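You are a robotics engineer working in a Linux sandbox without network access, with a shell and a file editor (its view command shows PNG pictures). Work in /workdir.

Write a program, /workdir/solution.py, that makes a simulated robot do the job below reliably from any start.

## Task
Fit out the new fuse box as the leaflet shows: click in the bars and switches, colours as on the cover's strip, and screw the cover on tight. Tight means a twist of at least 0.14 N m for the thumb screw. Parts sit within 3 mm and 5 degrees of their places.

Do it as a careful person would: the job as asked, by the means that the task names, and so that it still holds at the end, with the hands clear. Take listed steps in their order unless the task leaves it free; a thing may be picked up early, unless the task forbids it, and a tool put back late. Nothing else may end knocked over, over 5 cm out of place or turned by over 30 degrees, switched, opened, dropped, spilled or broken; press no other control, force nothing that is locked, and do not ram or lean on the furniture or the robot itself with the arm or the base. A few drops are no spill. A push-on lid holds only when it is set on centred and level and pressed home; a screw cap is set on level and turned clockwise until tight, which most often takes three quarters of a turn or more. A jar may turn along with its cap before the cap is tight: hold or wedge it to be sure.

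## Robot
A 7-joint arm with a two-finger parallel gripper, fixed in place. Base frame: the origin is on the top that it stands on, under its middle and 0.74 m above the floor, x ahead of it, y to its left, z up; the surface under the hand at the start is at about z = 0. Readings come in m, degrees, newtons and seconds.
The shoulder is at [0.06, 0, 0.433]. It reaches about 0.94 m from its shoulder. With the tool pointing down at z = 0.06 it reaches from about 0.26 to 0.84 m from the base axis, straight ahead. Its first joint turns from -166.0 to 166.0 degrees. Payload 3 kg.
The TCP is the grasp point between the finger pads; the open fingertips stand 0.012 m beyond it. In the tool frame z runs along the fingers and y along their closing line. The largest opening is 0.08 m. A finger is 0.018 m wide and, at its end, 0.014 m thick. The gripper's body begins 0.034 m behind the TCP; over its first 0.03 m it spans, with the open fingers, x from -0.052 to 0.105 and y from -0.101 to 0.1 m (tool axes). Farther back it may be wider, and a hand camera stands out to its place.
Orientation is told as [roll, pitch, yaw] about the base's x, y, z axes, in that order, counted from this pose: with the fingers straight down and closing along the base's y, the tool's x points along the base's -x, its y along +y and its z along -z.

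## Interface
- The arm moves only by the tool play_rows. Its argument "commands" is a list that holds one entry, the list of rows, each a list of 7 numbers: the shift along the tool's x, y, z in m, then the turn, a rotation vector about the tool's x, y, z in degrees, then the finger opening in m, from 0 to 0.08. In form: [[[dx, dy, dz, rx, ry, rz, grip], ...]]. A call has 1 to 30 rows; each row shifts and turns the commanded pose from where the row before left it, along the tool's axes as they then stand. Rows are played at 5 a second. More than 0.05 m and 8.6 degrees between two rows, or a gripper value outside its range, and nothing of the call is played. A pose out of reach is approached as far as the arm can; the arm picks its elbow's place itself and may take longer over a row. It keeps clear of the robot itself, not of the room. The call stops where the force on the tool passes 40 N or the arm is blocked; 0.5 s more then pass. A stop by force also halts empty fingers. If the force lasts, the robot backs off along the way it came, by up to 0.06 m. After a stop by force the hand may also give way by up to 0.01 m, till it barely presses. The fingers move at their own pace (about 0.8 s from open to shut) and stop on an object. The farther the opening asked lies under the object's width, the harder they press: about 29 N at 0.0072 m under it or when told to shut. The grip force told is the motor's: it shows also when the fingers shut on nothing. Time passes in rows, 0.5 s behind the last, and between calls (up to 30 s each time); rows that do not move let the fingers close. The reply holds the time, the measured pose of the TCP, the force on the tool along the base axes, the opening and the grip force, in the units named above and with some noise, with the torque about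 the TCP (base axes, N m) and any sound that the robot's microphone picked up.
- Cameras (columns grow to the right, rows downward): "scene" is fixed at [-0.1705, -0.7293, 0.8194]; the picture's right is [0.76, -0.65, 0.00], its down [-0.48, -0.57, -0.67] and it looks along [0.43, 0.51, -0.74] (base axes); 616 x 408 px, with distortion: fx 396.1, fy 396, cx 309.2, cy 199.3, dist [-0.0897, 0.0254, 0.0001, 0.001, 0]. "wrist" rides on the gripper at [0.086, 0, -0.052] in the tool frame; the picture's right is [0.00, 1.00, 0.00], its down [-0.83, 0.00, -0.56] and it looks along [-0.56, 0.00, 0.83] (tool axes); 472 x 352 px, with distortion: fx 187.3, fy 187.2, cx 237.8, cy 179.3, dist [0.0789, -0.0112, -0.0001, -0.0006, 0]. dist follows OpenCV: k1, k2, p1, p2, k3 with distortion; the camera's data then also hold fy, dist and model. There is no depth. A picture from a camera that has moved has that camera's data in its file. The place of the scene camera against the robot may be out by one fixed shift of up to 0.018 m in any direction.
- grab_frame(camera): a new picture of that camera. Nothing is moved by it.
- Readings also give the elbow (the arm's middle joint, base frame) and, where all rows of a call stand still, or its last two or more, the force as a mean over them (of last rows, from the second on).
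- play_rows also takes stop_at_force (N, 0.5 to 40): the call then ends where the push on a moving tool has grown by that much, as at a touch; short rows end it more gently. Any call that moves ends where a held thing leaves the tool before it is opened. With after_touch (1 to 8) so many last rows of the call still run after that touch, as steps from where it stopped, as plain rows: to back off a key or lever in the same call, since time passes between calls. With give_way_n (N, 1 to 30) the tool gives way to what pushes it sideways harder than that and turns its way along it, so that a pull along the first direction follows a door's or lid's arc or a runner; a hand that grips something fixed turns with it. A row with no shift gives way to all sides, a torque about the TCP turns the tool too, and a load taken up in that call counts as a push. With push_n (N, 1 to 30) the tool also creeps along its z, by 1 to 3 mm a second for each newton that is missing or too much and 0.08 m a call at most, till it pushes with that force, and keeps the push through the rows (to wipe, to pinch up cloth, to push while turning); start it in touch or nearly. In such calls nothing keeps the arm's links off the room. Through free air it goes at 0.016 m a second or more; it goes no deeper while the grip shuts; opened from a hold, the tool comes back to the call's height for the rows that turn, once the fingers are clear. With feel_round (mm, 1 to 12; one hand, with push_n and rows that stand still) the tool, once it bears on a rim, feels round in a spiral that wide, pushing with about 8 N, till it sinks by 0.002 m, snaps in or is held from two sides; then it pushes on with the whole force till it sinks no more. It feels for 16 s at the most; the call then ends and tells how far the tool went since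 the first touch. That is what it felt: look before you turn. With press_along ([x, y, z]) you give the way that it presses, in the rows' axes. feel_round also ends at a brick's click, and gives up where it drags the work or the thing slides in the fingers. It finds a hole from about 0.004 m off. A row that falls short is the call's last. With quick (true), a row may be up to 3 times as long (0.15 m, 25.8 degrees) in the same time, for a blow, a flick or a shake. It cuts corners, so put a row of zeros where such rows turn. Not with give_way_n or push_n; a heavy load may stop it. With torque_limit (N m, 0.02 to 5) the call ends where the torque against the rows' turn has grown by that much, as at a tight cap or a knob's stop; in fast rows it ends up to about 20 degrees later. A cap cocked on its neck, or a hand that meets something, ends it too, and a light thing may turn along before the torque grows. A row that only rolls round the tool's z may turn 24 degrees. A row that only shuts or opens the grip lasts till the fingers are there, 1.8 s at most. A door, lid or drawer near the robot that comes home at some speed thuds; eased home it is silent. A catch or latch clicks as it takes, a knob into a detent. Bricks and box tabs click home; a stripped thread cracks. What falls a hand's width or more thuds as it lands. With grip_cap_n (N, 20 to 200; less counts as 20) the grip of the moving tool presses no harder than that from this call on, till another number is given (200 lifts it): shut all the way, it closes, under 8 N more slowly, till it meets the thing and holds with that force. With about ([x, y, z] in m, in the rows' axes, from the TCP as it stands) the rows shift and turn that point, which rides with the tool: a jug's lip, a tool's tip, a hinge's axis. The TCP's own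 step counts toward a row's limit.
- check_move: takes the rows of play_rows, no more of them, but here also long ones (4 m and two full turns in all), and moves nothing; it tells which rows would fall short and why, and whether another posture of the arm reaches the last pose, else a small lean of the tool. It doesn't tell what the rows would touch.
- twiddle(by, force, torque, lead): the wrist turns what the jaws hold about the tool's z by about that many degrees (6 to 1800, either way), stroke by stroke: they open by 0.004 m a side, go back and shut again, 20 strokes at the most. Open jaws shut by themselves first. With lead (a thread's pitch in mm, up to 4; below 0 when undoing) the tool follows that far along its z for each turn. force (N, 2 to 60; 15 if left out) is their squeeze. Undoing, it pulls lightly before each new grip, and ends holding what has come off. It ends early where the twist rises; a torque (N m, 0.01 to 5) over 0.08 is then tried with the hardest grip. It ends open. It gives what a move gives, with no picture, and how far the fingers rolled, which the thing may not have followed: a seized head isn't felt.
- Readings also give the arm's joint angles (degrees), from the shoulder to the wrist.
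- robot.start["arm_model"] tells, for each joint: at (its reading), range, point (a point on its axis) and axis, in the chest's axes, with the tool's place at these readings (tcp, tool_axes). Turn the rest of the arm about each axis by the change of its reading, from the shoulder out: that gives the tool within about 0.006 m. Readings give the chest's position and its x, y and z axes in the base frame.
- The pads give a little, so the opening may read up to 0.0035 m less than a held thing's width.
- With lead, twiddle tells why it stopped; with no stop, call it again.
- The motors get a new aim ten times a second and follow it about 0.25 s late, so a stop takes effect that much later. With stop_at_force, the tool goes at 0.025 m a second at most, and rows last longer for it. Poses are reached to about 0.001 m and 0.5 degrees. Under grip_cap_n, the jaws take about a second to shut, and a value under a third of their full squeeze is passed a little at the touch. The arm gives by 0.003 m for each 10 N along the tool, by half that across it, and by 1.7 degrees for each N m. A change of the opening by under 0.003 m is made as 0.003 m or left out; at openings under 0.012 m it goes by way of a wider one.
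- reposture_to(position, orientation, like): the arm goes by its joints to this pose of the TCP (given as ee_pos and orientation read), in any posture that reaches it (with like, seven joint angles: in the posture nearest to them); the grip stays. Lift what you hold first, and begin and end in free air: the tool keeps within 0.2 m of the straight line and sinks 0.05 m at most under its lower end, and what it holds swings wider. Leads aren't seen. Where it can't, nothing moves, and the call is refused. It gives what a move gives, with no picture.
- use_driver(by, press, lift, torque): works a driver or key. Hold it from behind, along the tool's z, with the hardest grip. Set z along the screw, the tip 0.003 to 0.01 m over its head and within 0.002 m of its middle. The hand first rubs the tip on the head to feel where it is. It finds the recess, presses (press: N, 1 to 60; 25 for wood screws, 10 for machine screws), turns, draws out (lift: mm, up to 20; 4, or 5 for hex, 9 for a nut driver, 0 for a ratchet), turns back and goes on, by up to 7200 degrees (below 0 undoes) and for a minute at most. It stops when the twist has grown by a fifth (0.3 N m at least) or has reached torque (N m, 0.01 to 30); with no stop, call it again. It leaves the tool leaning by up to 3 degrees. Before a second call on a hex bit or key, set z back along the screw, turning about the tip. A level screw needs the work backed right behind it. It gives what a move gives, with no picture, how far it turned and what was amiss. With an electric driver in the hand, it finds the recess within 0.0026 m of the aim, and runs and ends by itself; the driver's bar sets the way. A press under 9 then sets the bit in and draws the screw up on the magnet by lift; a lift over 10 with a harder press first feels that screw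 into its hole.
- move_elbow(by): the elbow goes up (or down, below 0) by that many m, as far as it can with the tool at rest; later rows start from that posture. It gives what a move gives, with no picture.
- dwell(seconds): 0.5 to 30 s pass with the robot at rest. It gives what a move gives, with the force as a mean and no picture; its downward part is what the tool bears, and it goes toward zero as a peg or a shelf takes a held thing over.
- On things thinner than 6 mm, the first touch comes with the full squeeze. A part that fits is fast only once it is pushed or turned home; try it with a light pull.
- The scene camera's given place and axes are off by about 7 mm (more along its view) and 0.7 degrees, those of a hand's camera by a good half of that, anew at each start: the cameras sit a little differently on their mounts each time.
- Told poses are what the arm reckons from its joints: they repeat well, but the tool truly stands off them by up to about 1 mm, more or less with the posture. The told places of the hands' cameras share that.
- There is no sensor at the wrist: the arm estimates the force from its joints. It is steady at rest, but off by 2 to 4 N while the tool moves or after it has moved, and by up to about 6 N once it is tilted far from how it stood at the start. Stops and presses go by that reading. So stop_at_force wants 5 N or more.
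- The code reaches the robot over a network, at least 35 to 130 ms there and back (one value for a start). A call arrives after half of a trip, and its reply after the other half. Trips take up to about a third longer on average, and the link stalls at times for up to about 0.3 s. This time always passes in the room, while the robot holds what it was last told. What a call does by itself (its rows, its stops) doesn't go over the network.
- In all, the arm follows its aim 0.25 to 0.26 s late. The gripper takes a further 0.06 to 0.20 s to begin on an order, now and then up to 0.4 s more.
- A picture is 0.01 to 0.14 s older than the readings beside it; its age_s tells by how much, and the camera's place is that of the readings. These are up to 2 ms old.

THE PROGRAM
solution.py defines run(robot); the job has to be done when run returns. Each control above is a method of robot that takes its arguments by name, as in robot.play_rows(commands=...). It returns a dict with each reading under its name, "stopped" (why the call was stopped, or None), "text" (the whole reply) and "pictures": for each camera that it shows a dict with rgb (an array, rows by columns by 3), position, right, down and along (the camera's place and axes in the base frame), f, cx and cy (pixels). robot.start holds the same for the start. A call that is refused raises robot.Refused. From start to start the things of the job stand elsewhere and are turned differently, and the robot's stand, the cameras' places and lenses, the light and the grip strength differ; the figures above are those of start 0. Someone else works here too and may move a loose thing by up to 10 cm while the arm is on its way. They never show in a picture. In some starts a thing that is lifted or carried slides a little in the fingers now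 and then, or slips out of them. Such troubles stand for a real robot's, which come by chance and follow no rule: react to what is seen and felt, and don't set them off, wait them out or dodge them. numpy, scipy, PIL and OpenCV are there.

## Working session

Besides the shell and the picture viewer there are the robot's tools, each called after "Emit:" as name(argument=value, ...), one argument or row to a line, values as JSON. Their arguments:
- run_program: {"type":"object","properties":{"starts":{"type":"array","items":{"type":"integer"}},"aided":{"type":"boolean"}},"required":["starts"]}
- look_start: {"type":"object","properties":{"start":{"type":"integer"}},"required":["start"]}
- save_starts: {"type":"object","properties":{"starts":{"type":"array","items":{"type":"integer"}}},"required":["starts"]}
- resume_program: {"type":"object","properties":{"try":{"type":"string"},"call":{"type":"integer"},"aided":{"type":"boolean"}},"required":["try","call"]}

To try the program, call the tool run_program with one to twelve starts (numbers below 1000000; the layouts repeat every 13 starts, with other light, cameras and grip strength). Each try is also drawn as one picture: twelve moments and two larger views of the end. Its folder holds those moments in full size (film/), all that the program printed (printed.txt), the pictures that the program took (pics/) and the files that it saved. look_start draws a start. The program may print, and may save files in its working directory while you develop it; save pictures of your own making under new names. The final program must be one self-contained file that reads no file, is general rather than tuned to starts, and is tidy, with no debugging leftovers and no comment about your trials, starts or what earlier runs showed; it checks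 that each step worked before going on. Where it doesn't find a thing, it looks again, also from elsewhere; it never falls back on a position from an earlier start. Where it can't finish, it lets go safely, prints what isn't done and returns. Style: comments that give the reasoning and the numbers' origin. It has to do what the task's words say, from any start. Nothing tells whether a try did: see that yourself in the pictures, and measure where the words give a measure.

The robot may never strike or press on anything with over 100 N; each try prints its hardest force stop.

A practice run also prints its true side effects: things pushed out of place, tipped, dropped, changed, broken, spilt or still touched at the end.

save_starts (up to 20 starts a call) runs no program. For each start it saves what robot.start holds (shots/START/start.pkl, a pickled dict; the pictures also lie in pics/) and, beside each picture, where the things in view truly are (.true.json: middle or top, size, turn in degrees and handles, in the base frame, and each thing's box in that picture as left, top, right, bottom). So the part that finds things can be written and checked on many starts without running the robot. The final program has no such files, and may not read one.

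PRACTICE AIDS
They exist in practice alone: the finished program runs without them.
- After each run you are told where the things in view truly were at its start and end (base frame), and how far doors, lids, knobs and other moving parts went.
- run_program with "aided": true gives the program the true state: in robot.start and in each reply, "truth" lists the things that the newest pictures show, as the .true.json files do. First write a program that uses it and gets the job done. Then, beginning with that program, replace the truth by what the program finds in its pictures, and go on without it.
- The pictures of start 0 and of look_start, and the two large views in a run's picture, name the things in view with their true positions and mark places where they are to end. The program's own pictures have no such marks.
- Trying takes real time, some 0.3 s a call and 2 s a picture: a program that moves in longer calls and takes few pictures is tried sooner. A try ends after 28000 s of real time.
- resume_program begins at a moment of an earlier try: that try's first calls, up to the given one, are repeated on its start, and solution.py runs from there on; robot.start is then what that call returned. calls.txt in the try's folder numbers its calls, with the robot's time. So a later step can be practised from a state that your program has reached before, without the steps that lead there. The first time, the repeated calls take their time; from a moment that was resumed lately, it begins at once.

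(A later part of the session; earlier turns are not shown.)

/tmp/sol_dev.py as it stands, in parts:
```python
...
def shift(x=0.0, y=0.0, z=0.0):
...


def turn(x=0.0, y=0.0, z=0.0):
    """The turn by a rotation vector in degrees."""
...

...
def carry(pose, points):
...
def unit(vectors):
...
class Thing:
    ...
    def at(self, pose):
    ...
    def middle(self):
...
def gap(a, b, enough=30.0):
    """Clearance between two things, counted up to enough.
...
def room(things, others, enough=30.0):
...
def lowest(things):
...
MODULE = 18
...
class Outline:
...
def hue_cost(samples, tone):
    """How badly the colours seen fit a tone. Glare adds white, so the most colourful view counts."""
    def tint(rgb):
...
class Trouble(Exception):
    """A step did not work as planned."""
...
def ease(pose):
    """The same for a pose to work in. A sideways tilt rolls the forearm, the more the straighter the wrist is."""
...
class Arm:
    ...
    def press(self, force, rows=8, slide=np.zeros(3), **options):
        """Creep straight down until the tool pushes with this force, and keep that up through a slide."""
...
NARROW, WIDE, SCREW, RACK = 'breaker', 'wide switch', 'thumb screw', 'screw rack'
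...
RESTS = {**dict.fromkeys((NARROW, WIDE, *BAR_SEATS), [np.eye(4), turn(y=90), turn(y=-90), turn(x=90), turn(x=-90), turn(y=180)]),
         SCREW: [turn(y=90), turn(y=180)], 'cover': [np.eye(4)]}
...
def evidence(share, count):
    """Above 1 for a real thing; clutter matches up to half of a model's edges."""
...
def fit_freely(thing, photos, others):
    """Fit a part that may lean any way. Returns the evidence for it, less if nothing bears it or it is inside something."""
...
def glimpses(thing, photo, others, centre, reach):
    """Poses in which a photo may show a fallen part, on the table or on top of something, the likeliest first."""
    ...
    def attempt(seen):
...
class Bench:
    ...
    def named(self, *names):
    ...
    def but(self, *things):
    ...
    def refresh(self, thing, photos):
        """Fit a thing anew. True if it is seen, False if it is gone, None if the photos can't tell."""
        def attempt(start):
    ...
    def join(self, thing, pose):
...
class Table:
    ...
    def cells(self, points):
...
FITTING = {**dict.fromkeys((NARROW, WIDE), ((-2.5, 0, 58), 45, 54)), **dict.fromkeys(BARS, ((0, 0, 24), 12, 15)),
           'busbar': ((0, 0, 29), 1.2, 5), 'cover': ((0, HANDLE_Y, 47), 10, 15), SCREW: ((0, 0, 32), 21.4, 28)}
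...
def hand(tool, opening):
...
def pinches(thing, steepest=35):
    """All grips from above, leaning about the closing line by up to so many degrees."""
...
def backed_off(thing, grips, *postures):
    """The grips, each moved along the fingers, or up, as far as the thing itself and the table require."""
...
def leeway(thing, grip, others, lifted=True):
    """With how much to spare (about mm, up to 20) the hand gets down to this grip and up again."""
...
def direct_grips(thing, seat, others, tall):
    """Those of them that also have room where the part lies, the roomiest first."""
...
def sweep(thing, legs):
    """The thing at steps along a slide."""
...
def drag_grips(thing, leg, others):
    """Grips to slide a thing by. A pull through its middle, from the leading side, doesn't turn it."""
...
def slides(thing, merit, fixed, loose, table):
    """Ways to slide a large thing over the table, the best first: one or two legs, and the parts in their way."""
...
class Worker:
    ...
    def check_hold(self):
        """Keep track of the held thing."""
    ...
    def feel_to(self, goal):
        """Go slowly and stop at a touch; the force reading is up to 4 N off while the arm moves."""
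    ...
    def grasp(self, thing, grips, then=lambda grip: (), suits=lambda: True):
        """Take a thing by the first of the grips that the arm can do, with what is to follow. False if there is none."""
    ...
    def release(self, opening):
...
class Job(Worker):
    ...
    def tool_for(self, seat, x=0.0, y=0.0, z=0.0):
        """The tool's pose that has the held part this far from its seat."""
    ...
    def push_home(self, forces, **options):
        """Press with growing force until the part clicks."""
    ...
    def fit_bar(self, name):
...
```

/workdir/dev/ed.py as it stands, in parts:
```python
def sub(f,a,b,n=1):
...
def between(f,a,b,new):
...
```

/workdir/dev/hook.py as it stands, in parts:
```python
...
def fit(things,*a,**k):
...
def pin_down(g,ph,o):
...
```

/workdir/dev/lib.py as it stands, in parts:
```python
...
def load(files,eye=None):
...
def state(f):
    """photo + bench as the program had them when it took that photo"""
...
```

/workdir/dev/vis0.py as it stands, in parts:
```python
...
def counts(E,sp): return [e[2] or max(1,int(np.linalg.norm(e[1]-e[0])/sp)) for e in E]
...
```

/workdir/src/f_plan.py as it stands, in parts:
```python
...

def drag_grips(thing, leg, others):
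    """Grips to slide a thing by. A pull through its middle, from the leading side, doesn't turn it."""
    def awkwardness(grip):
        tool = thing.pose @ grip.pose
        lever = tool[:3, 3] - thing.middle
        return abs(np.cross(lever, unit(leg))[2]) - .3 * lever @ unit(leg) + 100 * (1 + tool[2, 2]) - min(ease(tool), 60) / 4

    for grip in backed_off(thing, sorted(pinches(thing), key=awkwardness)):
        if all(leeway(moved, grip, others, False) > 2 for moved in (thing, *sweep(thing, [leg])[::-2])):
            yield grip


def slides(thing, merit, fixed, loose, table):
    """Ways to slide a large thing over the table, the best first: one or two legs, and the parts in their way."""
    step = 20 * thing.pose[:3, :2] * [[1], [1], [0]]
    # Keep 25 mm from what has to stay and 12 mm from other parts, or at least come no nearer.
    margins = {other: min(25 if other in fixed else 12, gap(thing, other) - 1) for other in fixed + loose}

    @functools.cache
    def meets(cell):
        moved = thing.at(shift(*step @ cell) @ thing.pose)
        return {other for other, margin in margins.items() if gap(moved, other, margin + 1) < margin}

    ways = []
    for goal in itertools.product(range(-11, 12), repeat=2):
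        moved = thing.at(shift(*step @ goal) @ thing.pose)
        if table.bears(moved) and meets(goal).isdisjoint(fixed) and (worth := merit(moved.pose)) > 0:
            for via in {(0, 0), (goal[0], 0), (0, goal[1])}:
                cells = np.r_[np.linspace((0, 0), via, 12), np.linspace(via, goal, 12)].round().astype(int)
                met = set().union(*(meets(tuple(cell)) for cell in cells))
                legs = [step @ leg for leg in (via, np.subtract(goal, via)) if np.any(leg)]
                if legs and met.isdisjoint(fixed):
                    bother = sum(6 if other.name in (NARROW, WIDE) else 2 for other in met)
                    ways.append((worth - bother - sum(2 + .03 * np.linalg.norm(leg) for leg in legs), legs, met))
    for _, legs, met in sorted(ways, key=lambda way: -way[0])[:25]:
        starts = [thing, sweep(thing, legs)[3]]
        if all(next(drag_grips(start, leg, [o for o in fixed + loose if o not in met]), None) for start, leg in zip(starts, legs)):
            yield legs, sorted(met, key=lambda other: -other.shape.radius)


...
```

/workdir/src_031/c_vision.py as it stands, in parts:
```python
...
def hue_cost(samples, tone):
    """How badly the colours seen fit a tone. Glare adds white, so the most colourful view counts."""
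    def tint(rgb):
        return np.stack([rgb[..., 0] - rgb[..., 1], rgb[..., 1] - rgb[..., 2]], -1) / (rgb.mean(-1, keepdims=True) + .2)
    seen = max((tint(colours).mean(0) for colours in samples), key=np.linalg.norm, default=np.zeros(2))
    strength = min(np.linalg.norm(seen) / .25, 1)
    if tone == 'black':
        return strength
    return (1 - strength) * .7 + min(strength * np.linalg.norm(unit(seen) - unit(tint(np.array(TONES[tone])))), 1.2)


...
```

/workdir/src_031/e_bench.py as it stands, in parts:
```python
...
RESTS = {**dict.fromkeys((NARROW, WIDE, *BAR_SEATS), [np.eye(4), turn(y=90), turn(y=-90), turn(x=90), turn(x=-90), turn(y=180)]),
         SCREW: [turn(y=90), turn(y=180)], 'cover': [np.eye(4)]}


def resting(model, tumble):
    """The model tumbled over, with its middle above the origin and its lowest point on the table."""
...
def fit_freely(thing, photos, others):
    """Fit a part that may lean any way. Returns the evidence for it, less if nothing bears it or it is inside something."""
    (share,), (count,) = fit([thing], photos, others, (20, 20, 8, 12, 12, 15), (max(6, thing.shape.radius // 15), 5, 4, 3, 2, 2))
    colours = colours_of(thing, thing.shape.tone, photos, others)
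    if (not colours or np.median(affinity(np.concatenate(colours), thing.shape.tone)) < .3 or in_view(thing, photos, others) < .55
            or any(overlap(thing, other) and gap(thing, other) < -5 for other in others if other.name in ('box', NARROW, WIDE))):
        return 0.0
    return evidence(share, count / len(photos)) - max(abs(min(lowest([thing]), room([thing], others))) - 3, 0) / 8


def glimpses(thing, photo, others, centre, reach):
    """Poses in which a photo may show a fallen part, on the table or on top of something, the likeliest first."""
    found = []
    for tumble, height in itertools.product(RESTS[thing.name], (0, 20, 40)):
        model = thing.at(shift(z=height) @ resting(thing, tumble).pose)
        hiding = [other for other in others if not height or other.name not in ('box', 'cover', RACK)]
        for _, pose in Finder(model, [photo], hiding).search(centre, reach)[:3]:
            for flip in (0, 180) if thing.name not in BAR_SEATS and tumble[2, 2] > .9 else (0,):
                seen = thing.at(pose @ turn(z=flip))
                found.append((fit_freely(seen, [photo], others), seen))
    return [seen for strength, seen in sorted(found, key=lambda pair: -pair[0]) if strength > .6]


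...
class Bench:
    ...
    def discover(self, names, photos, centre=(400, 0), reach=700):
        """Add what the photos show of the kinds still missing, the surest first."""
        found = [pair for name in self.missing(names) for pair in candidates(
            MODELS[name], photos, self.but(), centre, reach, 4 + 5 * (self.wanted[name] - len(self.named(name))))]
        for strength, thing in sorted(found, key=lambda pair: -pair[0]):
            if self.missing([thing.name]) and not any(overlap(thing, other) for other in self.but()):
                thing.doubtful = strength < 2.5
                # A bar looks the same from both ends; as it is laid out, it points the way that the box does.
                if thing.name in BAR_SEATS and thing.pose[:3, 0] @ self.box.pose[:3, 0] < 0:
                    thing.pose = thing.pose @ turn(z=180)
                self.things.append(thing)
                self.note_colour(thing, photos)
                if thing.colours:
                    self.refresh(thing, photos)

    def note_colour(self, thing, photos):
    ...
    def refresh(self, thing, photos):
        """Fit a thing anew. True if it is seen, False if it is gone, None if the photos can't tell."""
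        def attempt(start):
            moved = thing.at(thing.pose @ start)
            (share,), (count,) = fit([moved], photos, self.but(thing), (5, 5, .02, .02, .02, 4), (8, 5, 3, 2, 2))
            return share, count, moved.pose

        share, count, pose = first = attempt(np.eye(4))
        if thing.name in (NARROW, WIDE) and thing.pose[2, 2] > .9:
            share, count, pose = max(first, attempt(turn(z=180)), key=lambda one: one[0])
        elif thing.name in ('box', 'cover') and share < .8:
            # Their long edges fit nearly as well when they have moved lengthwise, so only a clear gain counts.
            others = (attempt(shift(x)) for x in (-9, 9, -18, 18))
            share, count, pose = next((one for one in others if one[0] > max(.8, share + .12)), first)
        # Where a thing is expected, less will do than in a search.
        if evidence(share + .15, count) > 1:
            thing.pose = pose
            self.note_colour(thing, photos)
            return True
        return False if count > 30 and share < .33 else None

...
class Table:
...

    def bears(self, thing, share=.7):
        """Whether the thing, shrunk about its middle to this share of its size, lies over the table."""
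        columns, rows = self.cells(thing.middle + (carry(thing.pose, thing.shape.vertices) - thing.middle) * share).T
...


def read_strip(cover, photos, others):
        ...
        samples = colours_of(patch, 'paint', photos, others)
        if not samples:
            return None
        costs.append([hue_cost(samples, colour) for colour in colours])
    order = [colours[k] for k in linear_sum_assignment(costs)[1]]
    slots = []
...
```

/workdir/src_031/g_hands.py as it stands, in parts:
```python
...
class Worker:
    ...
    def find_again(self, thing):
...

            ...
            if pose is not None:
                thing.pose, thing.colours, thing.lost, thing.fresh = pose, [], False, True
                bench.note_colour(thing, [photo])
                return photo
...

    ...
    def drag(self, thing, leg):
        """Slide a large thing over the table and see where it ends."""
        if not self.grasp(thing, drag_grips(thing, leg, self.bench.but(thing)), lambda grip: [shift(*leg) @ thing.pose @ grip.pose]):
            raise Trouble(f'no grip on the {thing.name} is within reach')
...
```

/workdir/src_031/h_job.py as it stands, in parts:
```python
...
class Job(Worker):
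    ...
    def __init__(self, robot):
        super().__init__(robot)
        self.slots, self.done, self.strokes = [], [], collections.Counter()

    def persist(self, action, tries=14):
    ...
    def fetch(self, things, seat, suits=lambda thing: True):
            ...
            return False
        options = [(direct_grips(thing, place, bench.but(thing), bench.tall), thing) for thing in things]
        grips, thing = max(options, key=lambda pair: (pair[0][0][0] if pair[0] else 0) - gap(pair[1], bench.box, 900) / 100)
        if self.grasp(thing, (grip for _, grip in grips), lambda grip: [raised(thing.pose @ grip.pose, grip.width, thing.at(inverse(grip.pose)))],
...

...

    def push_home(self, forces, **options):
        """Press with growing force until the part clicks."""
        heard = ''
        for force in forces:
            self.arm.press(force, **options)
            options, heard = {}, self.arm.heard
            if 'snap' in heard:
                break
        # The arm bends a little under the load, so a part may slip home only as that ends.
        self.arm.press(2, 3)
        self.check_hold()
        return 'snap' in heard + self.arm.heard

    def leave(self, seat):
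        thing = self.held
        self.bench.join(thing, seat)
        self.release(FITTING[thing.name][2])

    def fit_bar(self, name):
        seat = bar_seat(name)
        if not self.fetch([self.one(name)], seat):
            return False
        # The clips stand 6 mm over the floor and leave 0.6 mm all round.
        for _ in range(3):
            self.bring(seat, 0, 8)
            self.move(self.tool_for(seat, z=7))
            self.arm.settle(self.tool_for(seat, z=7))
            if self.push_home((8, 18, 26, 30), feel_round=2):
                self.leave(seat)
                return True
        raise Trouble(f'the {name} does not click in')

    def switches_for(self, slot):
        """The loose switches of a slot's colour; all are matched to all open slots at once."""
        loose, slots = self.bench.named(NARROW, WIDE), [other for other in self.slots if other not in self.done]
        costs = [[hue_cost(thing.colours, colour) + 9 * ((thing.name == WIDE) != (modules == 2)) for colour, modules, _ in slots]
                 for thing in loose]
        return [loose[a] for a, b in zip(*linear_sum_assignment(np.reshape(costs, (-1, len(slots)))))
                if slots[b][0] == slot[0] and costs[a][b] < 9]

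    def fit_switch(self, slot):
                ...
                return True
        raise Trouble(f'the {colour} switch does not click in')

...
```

View /workdir/v/a.png

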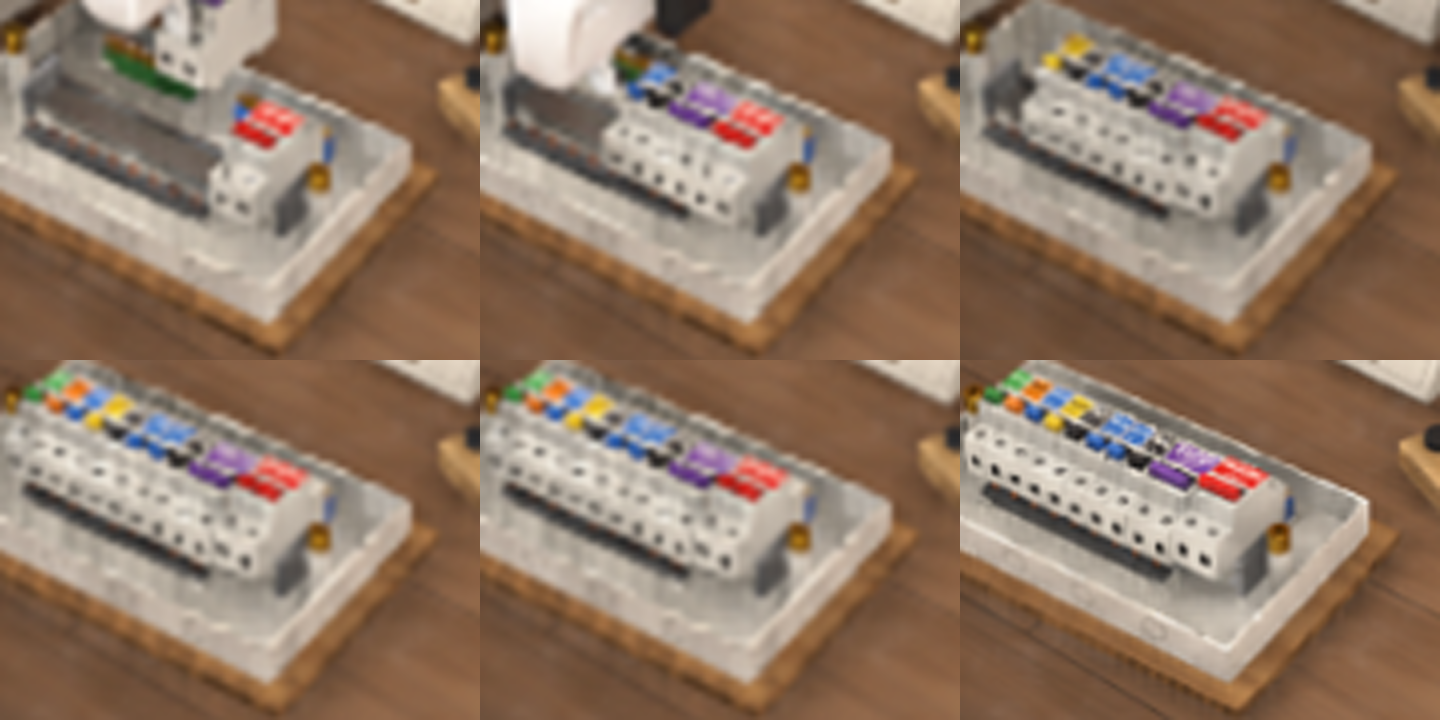

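```bash
cd /workdir; grep -l "HEARD pop" runs/0*/log.txt; for f in $(grep -l "HEARD pop" runs/0*/log.txt); do r=$(echo $f | cut -d/ -f2); n=$(grep "HEARD pop" $f | head -1 | awk '{print $1}'); echo $r $n; dev/lh $r $((n-12)) $((n+6)) 200 | tail -14; done; grep -h "snap" runs/031*/log.txt | grep -c STOP;  grep -h "snap" runs/031*/log.txt | grep STOP | sed -E 's/.*(push_n.: [0-9]+).*limit at ([0-9]+).*/\1 \2/' | tr '\n' ';'
```

```text
runs/025_start35/log.txt
runs/025_start37/log.txt
025_start35 510
 498 hold [0.66, 0.66, 0, 0.68, 0.63, 0.46, 0.69] [-3 0 58 0 0 179]
 499 > {'saf': 9} [310 239 96] F [-0, 1, -1] w 44 
 501 > {'saf': 9} [310 237 95] F [-0, 0, -2] w 44 
 507 > {'push_n': 2} [311 236 87] F [-1, 2, 2] w 44 HEARD snap 
 507 NO CLICK [-62 0 29 0 0 -0]
 507 bring [-63 0 30 0 0 0 ] -2 23
 510 > {} [311 239 164] F [-1, 0, -1] w 44 HEARD pop 
 511 hold [0.76, 0, 0.28, 0.75, 0.79, 0, 0.79] [-2 0 58 0 -0 -179]
 513 > {'saf': 9} [310 238 110] F [-0, 1, -1] w 44 
 514 hold [0.74, 0.32, 0.17, 0.76, 0.71, 0, 0.71] [-2 0 58 0 -0 -179]
 515 > {'saf': 9} [310 238 96] F [-0, 0, -2] w 44 
025_start37 482
 470 fit_switch [green,1,-99.00]
 470 untwist
 472 > repostu {'position': [0.46459300953144134, 0.11271422553649137, 0], '
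 478 > {'saf': 9} [466 113 57] F [0, 1, 2] w 60 
 479 grip [-2 -0 57 0 0 180 ] w 44 q [16, 34, -0, 145, 1, 0, 99]
 479 bring [-99 0 30 0 0 0 ] -2 23
 482 > {} [359 294 164] F [-1, 1, -1] w 44 HEARD pop 
 484 hold [0, 0.36, 0.33, 0.42, 0.24, 0.37] [-2 -0 57 0 0 180 ]
 486 > {'saf': 9} [236 240 154] F [-1, 2, 1] w 44 STOP touch
36
 195    > play_ro {'push_n': 8, 'feel_round': 2} [273.8 304.9  40.6] F [-0.1, 1.0, 2.4] w 11.1 STOP stopped in row 7: it sank and bears again, or is held from two sides; the commanded pose is now the measured o HEARD snap orientation: [-0.1, -0.3, -175.2] | ft_torque: [0.01, 0.01, 0.27] | the tool went since the first touch: [-0.0005, -0.0004, -0.0011]; 220    > play_ro {'push_n': 8, 'feel_round': 2} [323.7 215.3  47.4] F [0.1, 1.3, 1.6] w 0.8 STOP stopped in row 7: it sank and bears again, or is held from two sides; the commanded pose is now the measured o HEARD snap orientation: [0.0, -0.3, -174.9] | ft_torque: [-0.29, 0.09, 0.11] | the tool went since the first touch: [-0.0004, -0.0003, -0.0008]; 137    > play_ro {'push_n': 8, 'feel_round': 2} [280.  304.1  40.8] F [1.2, 1.3, 0.4] w 11.0 STOP stopped in row 8: it sank and bears again, or is held from two sides; the commanded pose is now the measured o HEARD snap orientation: [0.0, -0.4, 3.7] | ft_torque: [-0.02, 0.13, 0.21] | the tool went since the first touch: [-0.0002, -0.0004, -0.0008]; 196    > play_ro {'push_n': 8, 'feel_round': 2} [329.  212.9  47.7] F [-0.8, 0.9, 0.4] w 0.7 STOP stopped in row 8: it sank and bears again, or is held from two sides; the commanded pose is now the measured o HEARD snap orientation: [-0.1, 4.2, 4.5] | ft_torque: [-0.12, -0.23, 0.1] | the tool went since the first touch: [-0.0004, -0.0004, -0.0028];push_n': 26 46;push_n': 26 40; 272    > play_ro {'push_n': 8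, 'feel_round': 2} [433.8 176.1  41.2] F [0.8, -0.5, 1.8] w 11.1 STOP stopped in row 8: it sank and bears again, or is held from two sides; the commanded pose is now the measured o HEARD snap orientation: [0.2, 0.2, 88.3] | ft_torque: [0.16, 0.01, -0.14] | the tool went since the first touch: [-0.001, 0.0001, -0.001]; 298    > play_ro {'push_n': 8, 'feel_round': 2} [338.1 136.   47.2] F [0.5, -0.3, 2.6] w 0.8 STOP stopped in row 8: it sank and bears again, or is held from two sides; the commanded pose is now the measured o HEARD snap orientation: [-0.3, -0.5, 87.1] | ft_torque: [0.05, -0.11, -0.06] | the tool went since the first touch: [-0.0015, -0.0018, -0.0054];push_n': 26 40;push_n': 26 46;push_n': 26 46; 276    > play_ro {'push_n': 8, 'feel_round': 2} [409.1  79.9  40.5] F [-1.2, -1.6, 1.4] w 11.2 STOP stopped in row 8: it sank and bears again, or is held from two sides; the commanded pose is now the measured o HEARD snap orientation: [-0.2, 0.2, 89.4] | ft_torque: [0.09, -0.34, 0.16] | the tool went since the first touch: [0.0001, -0.0008, -0.005]; 298    > play_ro {'push_n': 8, 'feel_round': 2} [410.8 199.7  41. ] F [-0.1, -0.7, 1.2] w 11.2 STOP stopped in row 7: it sank and bears again, or is held from two sides; the commanded pose is now the measured o HEARD snap orientation: [0.1, -0.2, 89.4] | ft_torque: [0.02, -0.22, -0.02] | the tool went since the first touch: [-0.0004, 0.0, -0.0008]; 325    > play_ro {'push_n': 8, 'feel_round': 2} [316.1 159.4  47.3] F [-1.9, 0.9, 3.4] w 0.9 STOP stopped in row 8: it sank and bears again, or is held from two sides; the commanded pose is now the measured o HEARD snap orientation: [0.3, 0.3, 88.6] | ft_torque: [-0.21, -0.18, 0.0] | the tool went since the first touch: [-0.0002, -0.0006, -0.0027];  99    > play_ro {'push_n':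 8, 'feel_round': 2} [528.3 129.   40.9] F [-0.3, -0.1, 2.5] w 11.1 STOP stopped in row 8: it sank and bears again, or is held from two sides; the commanded pose is now the measured o HEARD snap orientation: [0.0, 0.1, 40.8] | ft_torque: [0.09, 0.12, 0.25] | the tool went since the first touch: [-0.0003, -0.0002, -0.0009]; 260    > play_ro {'push_n': 8, 'feel_round': 2} [460.6  10.3  41.8] F [0.9, 0.8, 0.5] w 11.2 STOP stopped in row 7: it sank and bears again, or is held from two sides; the commanded pose is now the measured o HEARD snap orientation: [-0.2, 0.2, 94.5] | ft_torque: [0.06, -0.01, 0.08] | the tool went since the first touch: [-0.0005, 0.0001, -0.0008]; 287    > play_ro {'push_n': 8, 'feel_round': 2} [450.7 129.7  40.7] F [1.1, 0.3, 1.2] w 11.2 STOP stopped in row 8: it sank and bears again, or is held from two sides; the commanded pose is now the measured o HEARD snap orientation: [0.0, 0.0, 94.4] | ft_torque: [0.16, -0.02, -0.1] | the tool went since the first touch: [-0.0006, 0.0009, -0.0048]; 417    > play_ro {'push_n': 8, 'feel_round': 2} [360.5  80.3  50. ] F [0.8, 0.3, 3.5] w 0.8 STOP stopped in row 8: it sank and bears again, or is held from two sides; the commanded pose is now the measured o HEARD snap orientation: [0.0, 0.0, -85.3] | ft_torque: [-0.03, -0.04, -0.08] | the tool went since the first touch: [-0.0003, 0.0007, -0.005]; 188    > play_ro {'push_n': 8, 'feel_round': 2} [419.9  25.6  41.4] F [0.5, 0.2, 1.1] w 11.2 STOP stopped in row 8: it sank and bears again, or is held from two sides; the commanded pose is now the measured o HEARD snap orientation: [-0.2, 0.0, 81.8] | ft_torque: [0.07, -0.01, 0.03] | the tool went since the first touch: [-0.0007, -0.0002, -0.0009]; 241    > play_ro {'push_n': 8, 'feel_round': 2} [338.6 116.5  47.4] F [-0.7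, 1.2, 1.4] w 0.7 STOP stopped in row 8: it sank and bears again, or is held from two sides; the commanded pose is now the measured o HEARD snap orientation: [0.0, 0.0, 81.7] | ft_torque: [0.04, -0.06, 0.09] | the tool went since the first touch: [-0.0007, -0.0019, -0.0028];push_n': 26 46;push_n': 26 45; 269    > play_ro {'push_n': 8, 'feel_round': 2} [ 319.5 -266.3   40.9] F [1.0, -1.6, 0.0] w 11.2 STOP stopped in row 8: it sank and bears again, or is held from two sides; the commanded pose is now the measured o HEARD snap orientation: [0.0, -0.2, -97.7] | ft_torque: [0.13, 0.16, -0.04] | the tool went since the first touch: [-0.001, 0.0001, -0.0051]; 310    > play_ro {'push_n': 8, 'feel_round': 2} [ 220.8 -294.4   47.7] F [1.8, -1.4, 1.2] w 0.8 STOP stopped in row 8: it sank and bears again, or is held from two sides; the commanded pose is now the measured o HEARD snap orientation: [0.1, 0.0, -97.8] | ft_torque: [0.18, 0.21, 0.08] | the tool went since the first touch: [-0.0001, 0.0002, -0.0008];push_n': 26 50;push_n': 26 44; 249    > play_ro {'push_n': 8, 'feel_round': 2} [ 347.2 -254.    40.6] F [-0.6, -0.3, 1.0] w 11.2 STOP stopped in row 7: it sank and bears again, or is held from two sides; the commanded pose is now the measured o HEARD snap orientation: [0.2, 0.0, 87.4] | ft_torque: [-0.05, -0.03, 0.16] | the tool went since the first touch: [-0.0004, 0.0007, -0.0009]; 276    > play_ro {'push_n': 8, 'feel_round': 2} [ 251.3 -292.5   47.1] F [-0.4, -0.8, -0.1] w 0.7 STOP stopped in row 8: it sank and bears again, or is held from two sides; the commanded pose is now the measured o HEARD snap orientation: [0.2, 0.2, -92.3] | ft_torque: [-0.08, -0.07, 0.09] | the tool went since the first touch: [-0.0001, 0.0001, -0.0027]; 201    > play_ro {'push_n': 8, 'feel_round':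 2} [401.1 132.4  40.3] F [0.6, 1.8, 2.0] w 11.3 STOP stopped in row 8: it sank and bears again, or is held from two sides; the commanded pose is now the measured o HEARD snap orientation: [-0.1, -0.7, 100.2] | ft_torque: [0.0, -0.02, -0.19] | the tool went since the first touch: [-0.0012, 0.0004, -0.0052]; 227    > play_ro {'push_n': 8, 'feel_round': 2} [381.3 250.7  40.3] F [0.5, 2.4, 0.8] w 11.3 STOP stopped in row 8: it sank and bears again, or is held from two sides; the commanded pose is now the measured o HEARD snap orientation: [0.0, -1.7, 99.4] | ft_torque: [-0.09, 0.08, -0.03] | the tool went since the first touch: [-0.0003, 0.0002, -0.0047]; 249    > play_ro {'push_n': 8, 'feel_round': 2} [296.2 193.3  46.1] F [1.1, 0.5, 1.5] w 1.2 STOP stopped in row 8: it sank and bears again, or is held from two sides; the commanded pose is now the measured o HEARD snap orientation: [-0.1, -0.2, 99.0] | ft_torque: [0.08, 0.03, -0.05] | the tool went since the first touch: [-0.0001, -0.0016, -0.0056]; 247    > play_ro {'push_n': 8, 'feel_round': 2} [412.3 108.   41. ] F [-1.8, 1.9, 2.4] w 11.0 STOP stopped in row 8: it sank and bears again, or is held from two sides; the commanded pose is now the measured o HEARD snap orientation: [0.1, 0.1, 96.0] | ft_torque: [-0.15, -0.18, -0.16] | the tool went since the first touch: [-0.0005, 0.0, -0.0009]; 302    > play_ro {'push_n': 8, 'feel_round': 2} [310.6 175.9  47.6] F [-1.8, 2.6, 2.2] w 0.8 STOP stopped in row 8: it sank and bears again, or is held from two sides; the commanded pose is now the measured o HEARD snap orientation: [0.2, 0.2, 95.4] | ft_torque: [-0.19, -0.27, -0.05] | the tool went since the first touch: [-0.0004, -0.0022, -0.0053]; 215    > play_ro {'push_n': 8, 'feel_round': 2} [405.9 117.9  41.4] F [-0.2, -0.2, -0.1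] w 11.5 STOP stopped in row 8: it sank and bears again, or is held from two sides; the commanded pose is now the measured o HEARD snap orientation: [-0.2, 0.1, 95.7] | ft_torque: [0.23, -0.2, 0.07] | the tool went since the first touch: [0.0, -0.0006, -0.0047]; 239    > play_ro {'push_n': 8, 'feel_round': 2} [394.6 237.3  40.7] F [-0.3, 0.1, 0.3] w 11.5 STOP stopped in row 8: it sank and bears again, or is held from two sides; the commanded pose is now the measured o HEARD snap orientation: [0.4, -0.6, 95.7] | ft_torque: [0.18, -0.07, -0.03] | the tool went since the first touch: [0.0002, 0.0005, -0.0045]; 267    > play_ro {'push_n': 8, 'feel_round': 2} [305.  187.4  47.3] F [0.4, -0.6, -0.5] w 0.7 STOP stopped in row 8: it sank and bears again, or is held from two sides; the commanded pose is now the measured o HEARD snap orientation: [0.5, 0.0, 94.5] | ft_torque: [0.19, 0.0, -0.13] | the tool went since the first touch: [-0.0003, -0.0014, -0.0027];
```

```bash
cd /workdir; sed -n 215,228p runs/031_start51/calls.txt | cut -c1-200; cat > solution.py <<'EOF'
import numpy as np
def run(robot):
    def tell(tag):
        r=robot.grab_frame(camera='scene');r2=robot.grab_frame(camera='wrist')
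        for x in (r,r2):
            for t in (x.get('truth') or []):
                if isinstance(t,dict) and 'mains' in t.get('name',''): print(tag,{k:v for k,v in t.items() if k not in('box','size')})
        if not any(isinstance(t,dict) for t in (r.get('truth') or [])): print(tag,str(r.get('truth'))[:1500])
    print(robot.start['text'])
    tell('start')
    r=robot.play_rows(commands=[[[0,0,0,0,0,0,0]]*3],push_n=2);print(r['ee_pos'],r['ft_force'],r.get('heard'));tell('pressed 2')
    r=robot.play_rows(commands=[[[0,0,0,0,0,0,.054]]]);print(r['ee_pos'],r['ft_force'],r.get('heard'));tell('opened')
    r=robot.play_rows(commands=[[[0,0,-.017,0,0,0,.054]]*2]);print(r['ee_pos'],r['ft_force'],r.get('heard'));tell('risen')
EOF
```

```text
215 377.8 s play_rows
216 377.9 s grab_frame
217 380.1 s play_rows
218 381.3 s play_rows
219 382.1 s play_rows
220 384.4 s play_rows
221 386.6 s play_rows
222 387.9 s play_rows
223 389.1 s play_rows
224 390.1 s play_rows
225 391.1 s play_rows
226 391.9 s play_rows
227 393.4 s play_rows
228 394.9 s play_rows
```

Emit:
resume_program(
  try="031_start51",
  call=222,
  aided=true,
)

```text
start 51: the program ran to its end; ended at 393 s after 11 calls; force stops 2, the hardest at 46 N; side effects: none; picture: runs/032_start51/film.png
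truly, at the start (base frame, m): back box middle [0.345, 0.247, 0.038], turned 4.0 degrees; front cover middle [-0.03, 0.273, 0.025], turned -6.0 degrees; busbar middle [0.336, 0.425, 0.012], turned -15.0 degrees; earth bar middle [0.199, 0.415, 0.015], turned 19.0 degrees; neutral bar middle [0.033, 0.426, 0.015], turned 10.0 degrees; mains isolator middle [0.589, 0.214, 0.035], turned -16.0 degrees; trip unit middle [0.587, 0.318, 0.035], turned -10.0 degrees; black circuit breaker middle [0.684, 0.34, 0.035], turned 1.0 degrees; blue circuit breaker middle [0.59, 0.086, 0.035], turned -18.0 degrees; blue circuit breaker middle [0.819, 0.39, 0.035], turned -19.0 degrees; black circuit breaker middle [0.69, 0.109, 0.035], turned 7.0 degrees; yellow circuit breaker middle [0.645, 0.339, 0.035], turned -3.0 degrees; blue circuit breaker middle [0.797, 0.195, 0.035], turned 31.0 degrees; orange circuit breaker middle [0.724, 0.318, 0.035], turned -8.0 degrees; green circuit breaker middle [0.704, 0.219, 0.035], turned -13.0 degrees; thumb screw middle [0.481, 0.437, 0.023], turned -23.0 degrees
truly, at the end (base frame, m): back box middle [0.344, 0.247, 0.038], turned 4.0 degrees; front cover middle [-0.03, 0.273, 0.025], turned -6.0 degrees; busbar middle [0.328, 0.212, 0.03], turned 4.0 degrees; earth bar middle [0.28, 0.303, 0.033], turned 4.0 degrees; neutral bar middle [0.4, 0.311, 0.033], turned 3.0 degrees; mains isolator middle [0.434, 0.253, 0.066], turned 4.0 degrees; trip unit middle [0.587, 0.318, 0.035], turned -10.0 degrees; black circuit breaker middle [0.684, 0.34, 0.035], turned 1.0 degrees; blue circuit breaker middle [0.59, 0.086, 0.035], turned -18.0 degrees; blue circuit breaker middle [0.819, 0.39, 0.035], turned -19.0 degrees; black circuit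 breaker middle [0.69, 0.109, 0.035], turned 7.0 degrees; yellow circuit breaker middle [0.645, 0.339, 0.035], turned -3.0 degrees; blue circuit breaker middle [0.797, 0.195, 0.035], turned 31.0 degrees; orange circuit breaker middle [0.724, 0.318, 0.035], turned -8.0 degrees; green circuit breaker middle [0.704, 0.219, 0.035], turned -13.0 degrees; thumb screw middle [0.481, 0.437, 0.023], turned -23.0 degrees
clock: 387.9
ee_pos: [0.4319, 0.2538, 0.0896]
orientation: [-0.2, 0.0, 3.6]
ft_force: [-0.9, 2.2, -2.4]
mean force: [-5.59, -4.04, 18.95]
ft_torque: [-0.28, -0.3, 0.25]
width: 0.0449
grasp_force: 42.8
joint angles: [33.1, 29.8, 0.6, 142.4, -3.5, 7.9, 33.4]
elbow: [0.251, 0.126, 0.666]
joints allow a turn about the tool's z of: [140.0, -290.0]
chest position: [0.0003, -0.0001, 0.4331]
chest axes: [[1.0, 0.0, 0.0], [0.0, 1.0, 0.0], [0.0, 0.0, 1.0]]
heard: snap
stops so far: 2, the hardest at 46 N
stopped in row 4: the force on the tool passed its limit at 46 N (the readings are from after the stop); the commanded pose is now the measured one
start {'name': 'mains isolator', 'centre': [0.434, 0.253, 0.066], 'yaw': 4.0, 'tilt': 0, 'foot_top_z': [0.031, 0.101]}
start {'name': 'mains isolator', 'centre': [0.434, 0.253, 0.066], 'yaw': 4.0, 'tilt': 0, 'foot_top_z': [0.031, 0.101]}
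[0.4319, 0.2538, 0.0896] [-1.3, 2.3, 0.0] None
pressed 2 {'name': 'mains isolator', 'centre': [0.434, 0.253, 0.066], 'yaw': 4.0, 'tilt': 0, 'foot_top_z': [0.031, 0.101]}
pressed 2 {'name': 'mains isolator', 'centre': [0.434, 0.253, 0.066], 'yaw': 4.0, 'tilt': 0, 'foot_top_z': [0.031, 0.101]}
[0.4319, 0.2539, 0.0888] [-1.7, 1.1, 0.2] None
opened {'name': 'mains isolator', 'centre': [0.434, 0.253, 0.066], 'yaw': 4.0, 'tilt': 0, 'foot_top_z': [0.031, 0.101]}
opened {'name': 'mains isolator', 'centre': [0.434, 0.253, 0.066], 'yaw': 4.0, 'tilt': 0, 'foot_top_z': [0.031, 0.101]}
[0.4319, 0.2539, 0.1233] [-0.4, 1.2, -0.5] None
risen {'name': 'mains isolator', 'centre': [0.434, 0.253, 0.066], 'yaw': 4.0, 'tilt': 0, 'foot_top_z': [0.031, 0.101]}
risen {'name': 'mains isolator', 'centre': [0.434, 0.253, 0.066], 'yaw': 4.0, 'tilt': 0, 'foot_top_z': [0.031, 0.101]}
```

```bash
cd /workdir; cat > solution.py <<'EOF'
def run(robot):
    r=robot.grab_frame(camera='scene')
    print([t for t in r['truth'] if 'mains' in t['name']],r['ee_pos'])
EOF
```

```text
(no output)
```

Emit:
resume_program(
  try="031_start51",
  call=251,
  aided=true,
)

```text
start 51: the program crashed; ended at 429 s after 1 calls; force stops 1, the hardest at 46 N; side effects: none; picture: runs/033_start51/film.png
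truly, at the start (base frame, m): back box middle [0.345, 0.247, 0.038], turned 4.0 degrees; front cover middle [-0.03, 0.273, 0.025], turned -6.0 degrees; busbar middle [0.336, 0.425, 0.012], turned -15.0 degrees; earth bar middle [0.199, 0.415, 0.015], turned 19.0 degrees; neutral bar middle [0.033, 0.426, 0.015], turned 10.0 degrees; mains isolator middle [0.589, 0.214, 0.035], turned -16.0 degrees; trip unit middle [0.587, 0.318, 0.035], turned -10.0 degrees; black circuit breaker middle [0.684, 0.34, 0.035], turned 1.0 degrees; blue circuit breaker middle [0.59, 0.086, 0.035], turned -18.0 degrees; blue circuit breaker middle [0.819, 0.39, 0.035], turned -19.0 degrees; black circuit breaker middle [0.69, 0.109, 0.035], turned 7.0 degrees; yellow circuit breaker middle [0.645, 0.339, 0.035], turned -3.0 degrees; blue circuit breaker middle [0.797, 0.195, 0.035], turned 31.0 degrees; orange circuit breaker middle [0.724, 0.318, 0.035], turned -8.0 degrees; green circuit breaker middle [0.704, 0.219, 0.035], turned -13.0 degrees; thumb screw middle [0.481, 0.437, 0.023], turned -23.0 degrees
truly, at the end (base frame, m): back box middle [0.344, 0.247, 0.038], turned 4.0 degrees; front cover middle [-0.03, 0.273, 0.025], turned -6.0 degrees; busbar middle [0.328, 0.212, 0.03], turned 4.0 degrees; earth bar middle [0.28, 0.303, 0.033], turned 4.0 degrees; neutral bar middle [0.4, 0.311, 0.033], turned 3.0 degrees; mains isolator middle [0.434, 0.253, 0.066], turned 4.0 degrees; trip unit middle [0.399, 0.251, 0.066], turned 4.0 degrees; black circuit breaker middle [0.684, 0.34, 0.035], turned 1.0 degrees; blue circuit breaker middle [0.59, 0.086, 0.035], turned -18.0 degrees; blue circuit breaker middle [0.819, 0.39, 0.035], turned -19.0 degrees; black circuit breaker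 middle [0.69, 0.109, 0.035], turned 7.0 degrees; yellow circuit breaker middle [0.645, 0.339, 0.035], turned -3.0 degrees; blue circuit breaker middle [0.797, 0.195, 0.035], turned 31.0 degrees; orange circuit breaker middle [0.724, 0.318, 0.035], turned -8.0 degrees; green circuit breaker middle [0.704, 0.219, 0.035], turned -13.0 degrees; thumb screw middle [0.481, 0.437, 0.023], turned -23.0 degrees
Traceback (most recent call last):
  File "solution.py", line 3, in run
    print([t for t in r['truth'] if 'mains' in t['name']],r['ee_pos'])
                                                          ~^^^^^^^^^^
KeyError: 'ee_pos'
```

```bash
cd /workdir; cat > dev/e_.py <<'EOF'
from ed import *
# busbar pins
sub('e','''        elif thing.name in ('box', 'cover') and share < .8:
            # Their long edges fit nearly as well when they have moved lengthwise, so only a clear gain counts.
''','''        elif thing.name == 'busbar':
            # One pin farther along, all but a ninth of it fits just as well.
            share, count, pose = next((one for x in (-MODULE, MODULE) if (one := attempt(shift(x)))[0] > share + .07), first)
        elif thing.name in ('box', 'cover') and share < .8:
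            # Their long edges fit nearly as well when they have moved lengthwise, so only a clear gain counts.
''')
sub('e','''                if thing.colours:
                    self.refresh(thing, photos)
''','''                if thing.colours or thing.name == 'busbar':
                    self.refresh(thing, photos)
''')
# leaning parts
sub('e','''         SCREW: [turn(y=90), turn(y=180)], 'cover': [np.eye(4)]}
''','''         SCREW: [turn(y=90), turn(y=180)], 'cover': [np.eye(4)]}
# How a switch can lean on its neighbour.
LEANS = [turn(y=angle) for angle in (45, -45, 135, -135)] + [turn(x=45), turn(x=-45)]
''')
sub('e','''    """Poses in which a photo may show a fallen part, on the table or on top of something, the likeliest first."""
    found = []
    for tumble, height in itertools.product(RESTS[thing.name], (0, 20, 40)):
''','''    """Poses in which a photo may show a fallen part, on the table, on top of something or leaning, the likeliest first."""
    found, leans = [], [(lean, 0) for lean in LEANS if thing.name in (NARROW, WIDE)]
    for tumble, height in [*itertools.product(RESTS[thing.name], (0, 20, 40)), *leans]:
''')
sub('e','''    return evidence(share, count / len(photos)) - max(abs(min(lowest([thing]), room([thing], others))) - 3, 0) / 8
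''','''    # The leaflet is too steep to bear anything, and its drawings look like parts.
    float_by = min(lowest([thing]), room([thing], [other for other in others if other.name not in ('leaflet', 'wall')]))
    return evidence(share, count / len(photos)) - max(abs(float_by) - 3, 0) / 8
''')
# colours
sub('c','''    seen = max((tint(colours).mean(0) for colours in samples), key=np.linalg.norm, default=np.zeros(2))
''','''    if not samples:
        return .5
    seen = max((tint(colours).mean(0) for colours in samples), key=np.linalg.norm)
''')
sub('g','''                thing.pose, thing.colours, thing.lost, thing.fresh = pose, [], False, True
''','''                # Several lost parts of one kind may be taken for each other.
                twins = [other for other in bench.named(thing.name) if other.lost]
                for other in twins if len(twins) > 1 else ():
                    other.colours = []
                thing.pose, thing.lost, thing.fresh = pose, False, True
''')
sub('h','''        self.slots, self.done, self.strokes = [], [], collections.Counter()
''','''        self.slots, self.done = [], []
        # The strokes made on each screw, and how often a switch has not clicked into a slot of some colour.
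        self.strokes, self.misfits = collections.Counter(), collections.Counter()
''')
sub('h','''        costs = [[hue_cost(thing.colours, colour) + 9 * ((thing.name == WIDE) != (modules == 2)) for colour, modules, _ in slots]
                 for thing in loose]
''','''        costs = [[hue_cost(thing.colours, colour) + .3 * self.misfits[thing, colour] + 9 * ((thing.name == WIDE) != (modules == 2))
                  for colour, modules, _ in slots] for thing in loose]
''')
sub('h','''        raise Trouble(f'the {colour} switch does not click in')''','''        self.misfits[self.held, colour] += 1
        raise Trouble(f'the {colour} switch does not click in')''')
# in-box first
sub('h','''        options = [(direct_grips(thing, place, bench.but(thing), bench.tall), thing) for thing in things]
''','''        # One that has fallen into the box would be in the others' way.
        things = [thing for thing in things if gap(thing, bench.box) < 3] or things
        options = [(direct_grips(thing, place, bench.but(thing), bench.tall), thing) for thing in things]
''')
# click check
between('h','    def push_home(','    def fit_bar(','''    def push_home(self, forces, **options):
        """Press with growing force until the part clicks."""
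        heard = ''
        for force in forces:
            self.arm.press(force, **options)
            options, heard = {}, heard + self.arm.heard
            # A click can jolt the arm into a stop by force, after which it backs off; then it presses once more.
            if 'snap' in heard and 'limit' not in str(self.arm.reply['stopped']):
                break
        # The arm bends a little under the load, so a part may slip home only as that ends.
        self.arm.press(2, 3)
        self.check_hold()
        return 'snap' in heard + self.arm.heard

    def sits(self, thing, seat):
        """Whether a photo shows the top of a part that has been let go within 2.5 mm of where it belongs."""
        photo, box, top = self.photo(), self.bench.box, (0, 0, thing.shape.high[2])
        self.bench.refresh(box, [photo])
        thing.pose = home = box.pose @ seat
        fit([thing], [photo], self.bench.but(thing), (.5, 2, 2, 4, .5, .5), (12, 8, 5, 3, 2, 2), frame=home)
        return np.linalg.norm(carry(thing.pose, top) - carry(home, top)) < 2.5

    def leave(self, seat):
        """Let go of a fitted part. One that has clicked in but springs back is taken and pressed again."""
        thing, opening = self.held, FITTING[self.held.name][2]
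        self.release(opening)
        for _ in range(0 if thing.name in ('cover', SCREW) else 2):
            if self.sits(thing, seat) or not self.grasp(thing, [self.grip._replace(opening=opening)]):
                break
            self.feel_to(self.tool_for(seat))
            self.push_home((18, 30, 30))
            self.release(opening)
        self.bench.join(thing, seat)

''')
# overhang
sub('e','''    def bears(self, thing, share=.7):''','''    def overhang(self, things):
        """How far these things reach out beyond the table, where other furniture may stand."""
        columns, rows = self.cells(np.concatenate([carry(thing.pose, thing.shape.vertices) for thing in things])).T
        return self.CELL * cv2.distanceTransform(1 - self.mask, cv2.DIST_L2, 3)[rows, columns].max()

    def bears(self, thing, share=.7):''')
between('f','def drag_grips(','def slides(','''def drag_grips(thing, leg, others, table):
    """Grips to slide a thing by. A pull through its middle, from the leading side, doesn't turn it."""
    def awkwardness(grip):
        tool = thing.pose @ grip.pose
        lever = tool[:3, 3] - thing.middle
        return abs(np.cross(lever, unit(leg))[2]) - .3 * lever @ unit(leg) + 100 * (1 + tool[2, 2]) - min(ease(tool), 60) / 4

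    for grip in backed_off(thing, sorted(pinches(thing), key=awkwardness)):
        before, after = (table.overhang(hand(shift(*way) @ thing.pose @ grip.pose, 0)[:1]) for way in (0 * leg, leg))
        if after <= max(before, 60) and all(leeway(moved, grip, others, False) > 2 for moved in (thing, *sweep(thing, [leg])[::-2])):
            yield grip


''')
sub('f','[o for o in fixed + loose if o not in met]), None)','[o for o in fixed + loose if o not in met], table), None)')
sub('g','''        if not self.grasp(thing, drag_grips(thing, leg, self.bench.but(thing)), lambda grip: [shift(*leg) @ thing.pose @ grip.pose]):''','''        grips = drag_grips(thing, leg, self.bench.but(thing), self.table)
        if not self.grasp(thing, grips, lambda grip: [shift(*leg) @ thing.pose @ grip.pose]):''')
EOF
(cd dev; python e_.py); sed -n 80,140p dev/hook.py; cd dev; export OMP_NUM_THREADS=1; cat > t54.py <<'EOF'
from lib import *
R='/workdir/runs/031_start57/p%04d.pkl'
for c,cl,ctr in ((436,(441,447),(222,-576,0)),(452,(457,462),(222,-576,0)),(477,(483,488),(222,-576,0)),(493,(498,504),(222,-576,0)),(509,(514,519),(432,-576,0))):
    ph,b=state(R%c);b=state(R%cl[0])[1];t=[x for x in b.things if x.lost][0];oth=b.but(t);t0=time.process_time()
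    g=glimpses(t,ph,oth,np.array(ctr),170)
    print(c,[(x.middle.round(),x.pose[2,:3].round(1),round(fit_freely(x,[ph],oth),1)) for x in g[:3]],round(time.process_time()-t0))
    if c>470 and g:
        cs=load([R%k for k in cl],ph.eye);place=g[0].middle
        near=g[:4]+[x for one in cs for x in glimpses(t,one,oth,place,40)[:4]]
        p=pin_down(near,[ph,*cs],oth);print('   ->',None if p is None else (t.at(p).middle,p[2,:3],fit_freely(t.at(p),[ph,*cs],oth)),round(time.process_time()-t0))
EOF
timeout 550 python t54.py
```

```text
    return r
Bench.refresh=_r
_mh=Job.measure_hold
def _m(self,ph):
    T=self.grip.pose;_last.clear();r=_mh(self,ph);log('hold',r,[s for s,_ in _last][:8],_f(self.grip.pose@FINGERS_DOWN));return r
Job.measure_hold=_m
_op=Arm.open
def _o(self,w):
    r=_op(self,w)
    if w==0: log('shut',round(self.width,1))
    return r
Arm.open=_o
_play=Arm.play
def _p(self,poses,**o):
    r=_play(self,poses,**o)
    if not r and not self.reply['stopped'] and 'push_n' not in o: log('SHORT',_f(poses[-1]),_f(self.pose),self.reply['joint angles'],self.reply['text'][:200].replace('\n',' '))
    return r
Arm.play=_p
_persist=Job.persist;_K=[-1]
def _ps(self,action,*a):
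    _K[0]+=1;pickle.dump(_state(self),open(f's{_K[0]:02d}.pkl','wb'));log('=== step',_K[0],'clock',self.arm.reply['clock'],'cpu',round(time.process_time()-_T0))
    if _K[0]>STOP_AFTER: raise Stuck('dev stop')
    if _K[0]>=SKIP_TO: _persist(self,action,*a)
Job.persist=_ps
_init=Job.__init__
def _i(self,robot):
    _init(self,robot);_J[0]=self
    if STATE: s=pickle.loads(STATE);_restore(self,s);_N[0]=s['call']+_X[0]
Job.__init__=_i
_run=run
def run(robot):
    spy=_Spy(robot)
    if STATE:
        Job.survey=lambda s:True
        if 'wrist' not in robot.start.get('pictures',{}): spy.start={**robot.start,'pictures':robot.grab_frame(camera='wrist')['pictures']};_X[0]=1
    try: _run(spy)
    except Exception: log(traceback.format_exc());print(traceback.format_exc()[-600:])
    log('END photos',_P[0],'cpu',round(time.process_time()-_T0),'clock',_J[0].arm.reply['clock'])
436 [(array([ 270., -556.,   31.]), array([0.6, 0. , 0.8]), np.float64(3.8)), (array([ 271., -558.,   27.]), array([-0.6, -0. ,  0.8]), np.float64(2.2)), (array([  51., -778.,   50.]), array([ 0. , -0.7,  0.7]), np.float64(2.1))] 26
452 [(array([ 271., -555.,   30.]), array([0.6, 0. , 0.8]), np.float64(3.9)), (array([ 409., -832.,   31.]), array([ 0., -0.,  1.]), np.float64(0.9)), (array([ 157., -464.,   83.]), array([-0., -1., -0.]), 0.0)] 25
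477 [(array([ 270., -554.,   32.]), array([ 0.6, -0. ,  0.8]), np.float64(4.2)), (array([ 270., -554.,   31.]), array([-0.6,  0. ,  0.8]), np.float64(2.6)), (array([ 258., -570.,   36.]), array([ 0.2, -0. , -1. ]), np.float64(1.7))] 27
   -> (array([ 269.51, -554.67,   31.77]), array([0.61, 0.  , 0.8 ]), np.float64(4.706666666666666)) 50
493 [(array([ 270., -555.,   31.]), array([0.6, 0. , 0.8]), np.float64(4.1)), (array([  52., -777.,   50.]), array([ 0. , -0.7,  0.7]), np.float64(2.1)), (array([ 271., -558.,   27.]), array([-0.6, -0. ,  0.8]), np.float64(1.9))] 28
   -> (array([ 269.55, -555.09,   31.72]), array([0.61, 0.  , 0.8 ]), np.float64(4.744729344729344)) 49
509 [(array([ 269., -555.,   31.]), array([0.6, 0. , 0.8]), np.float64(4.7)), (array([ 502., -330.,   28.]), array([-0.7, -0. , -0.8]), np.float64(2.3)), (array([ 491., -314.,   26.]), array([-0.5, -0.1, -0.9]), np.float64(4.6))] 28
   -> (array([ 269.12, -554.69,   30.91]), array([0.61, 0.  , 0.79]), np.float64(3.5375015146382434)) 30
```

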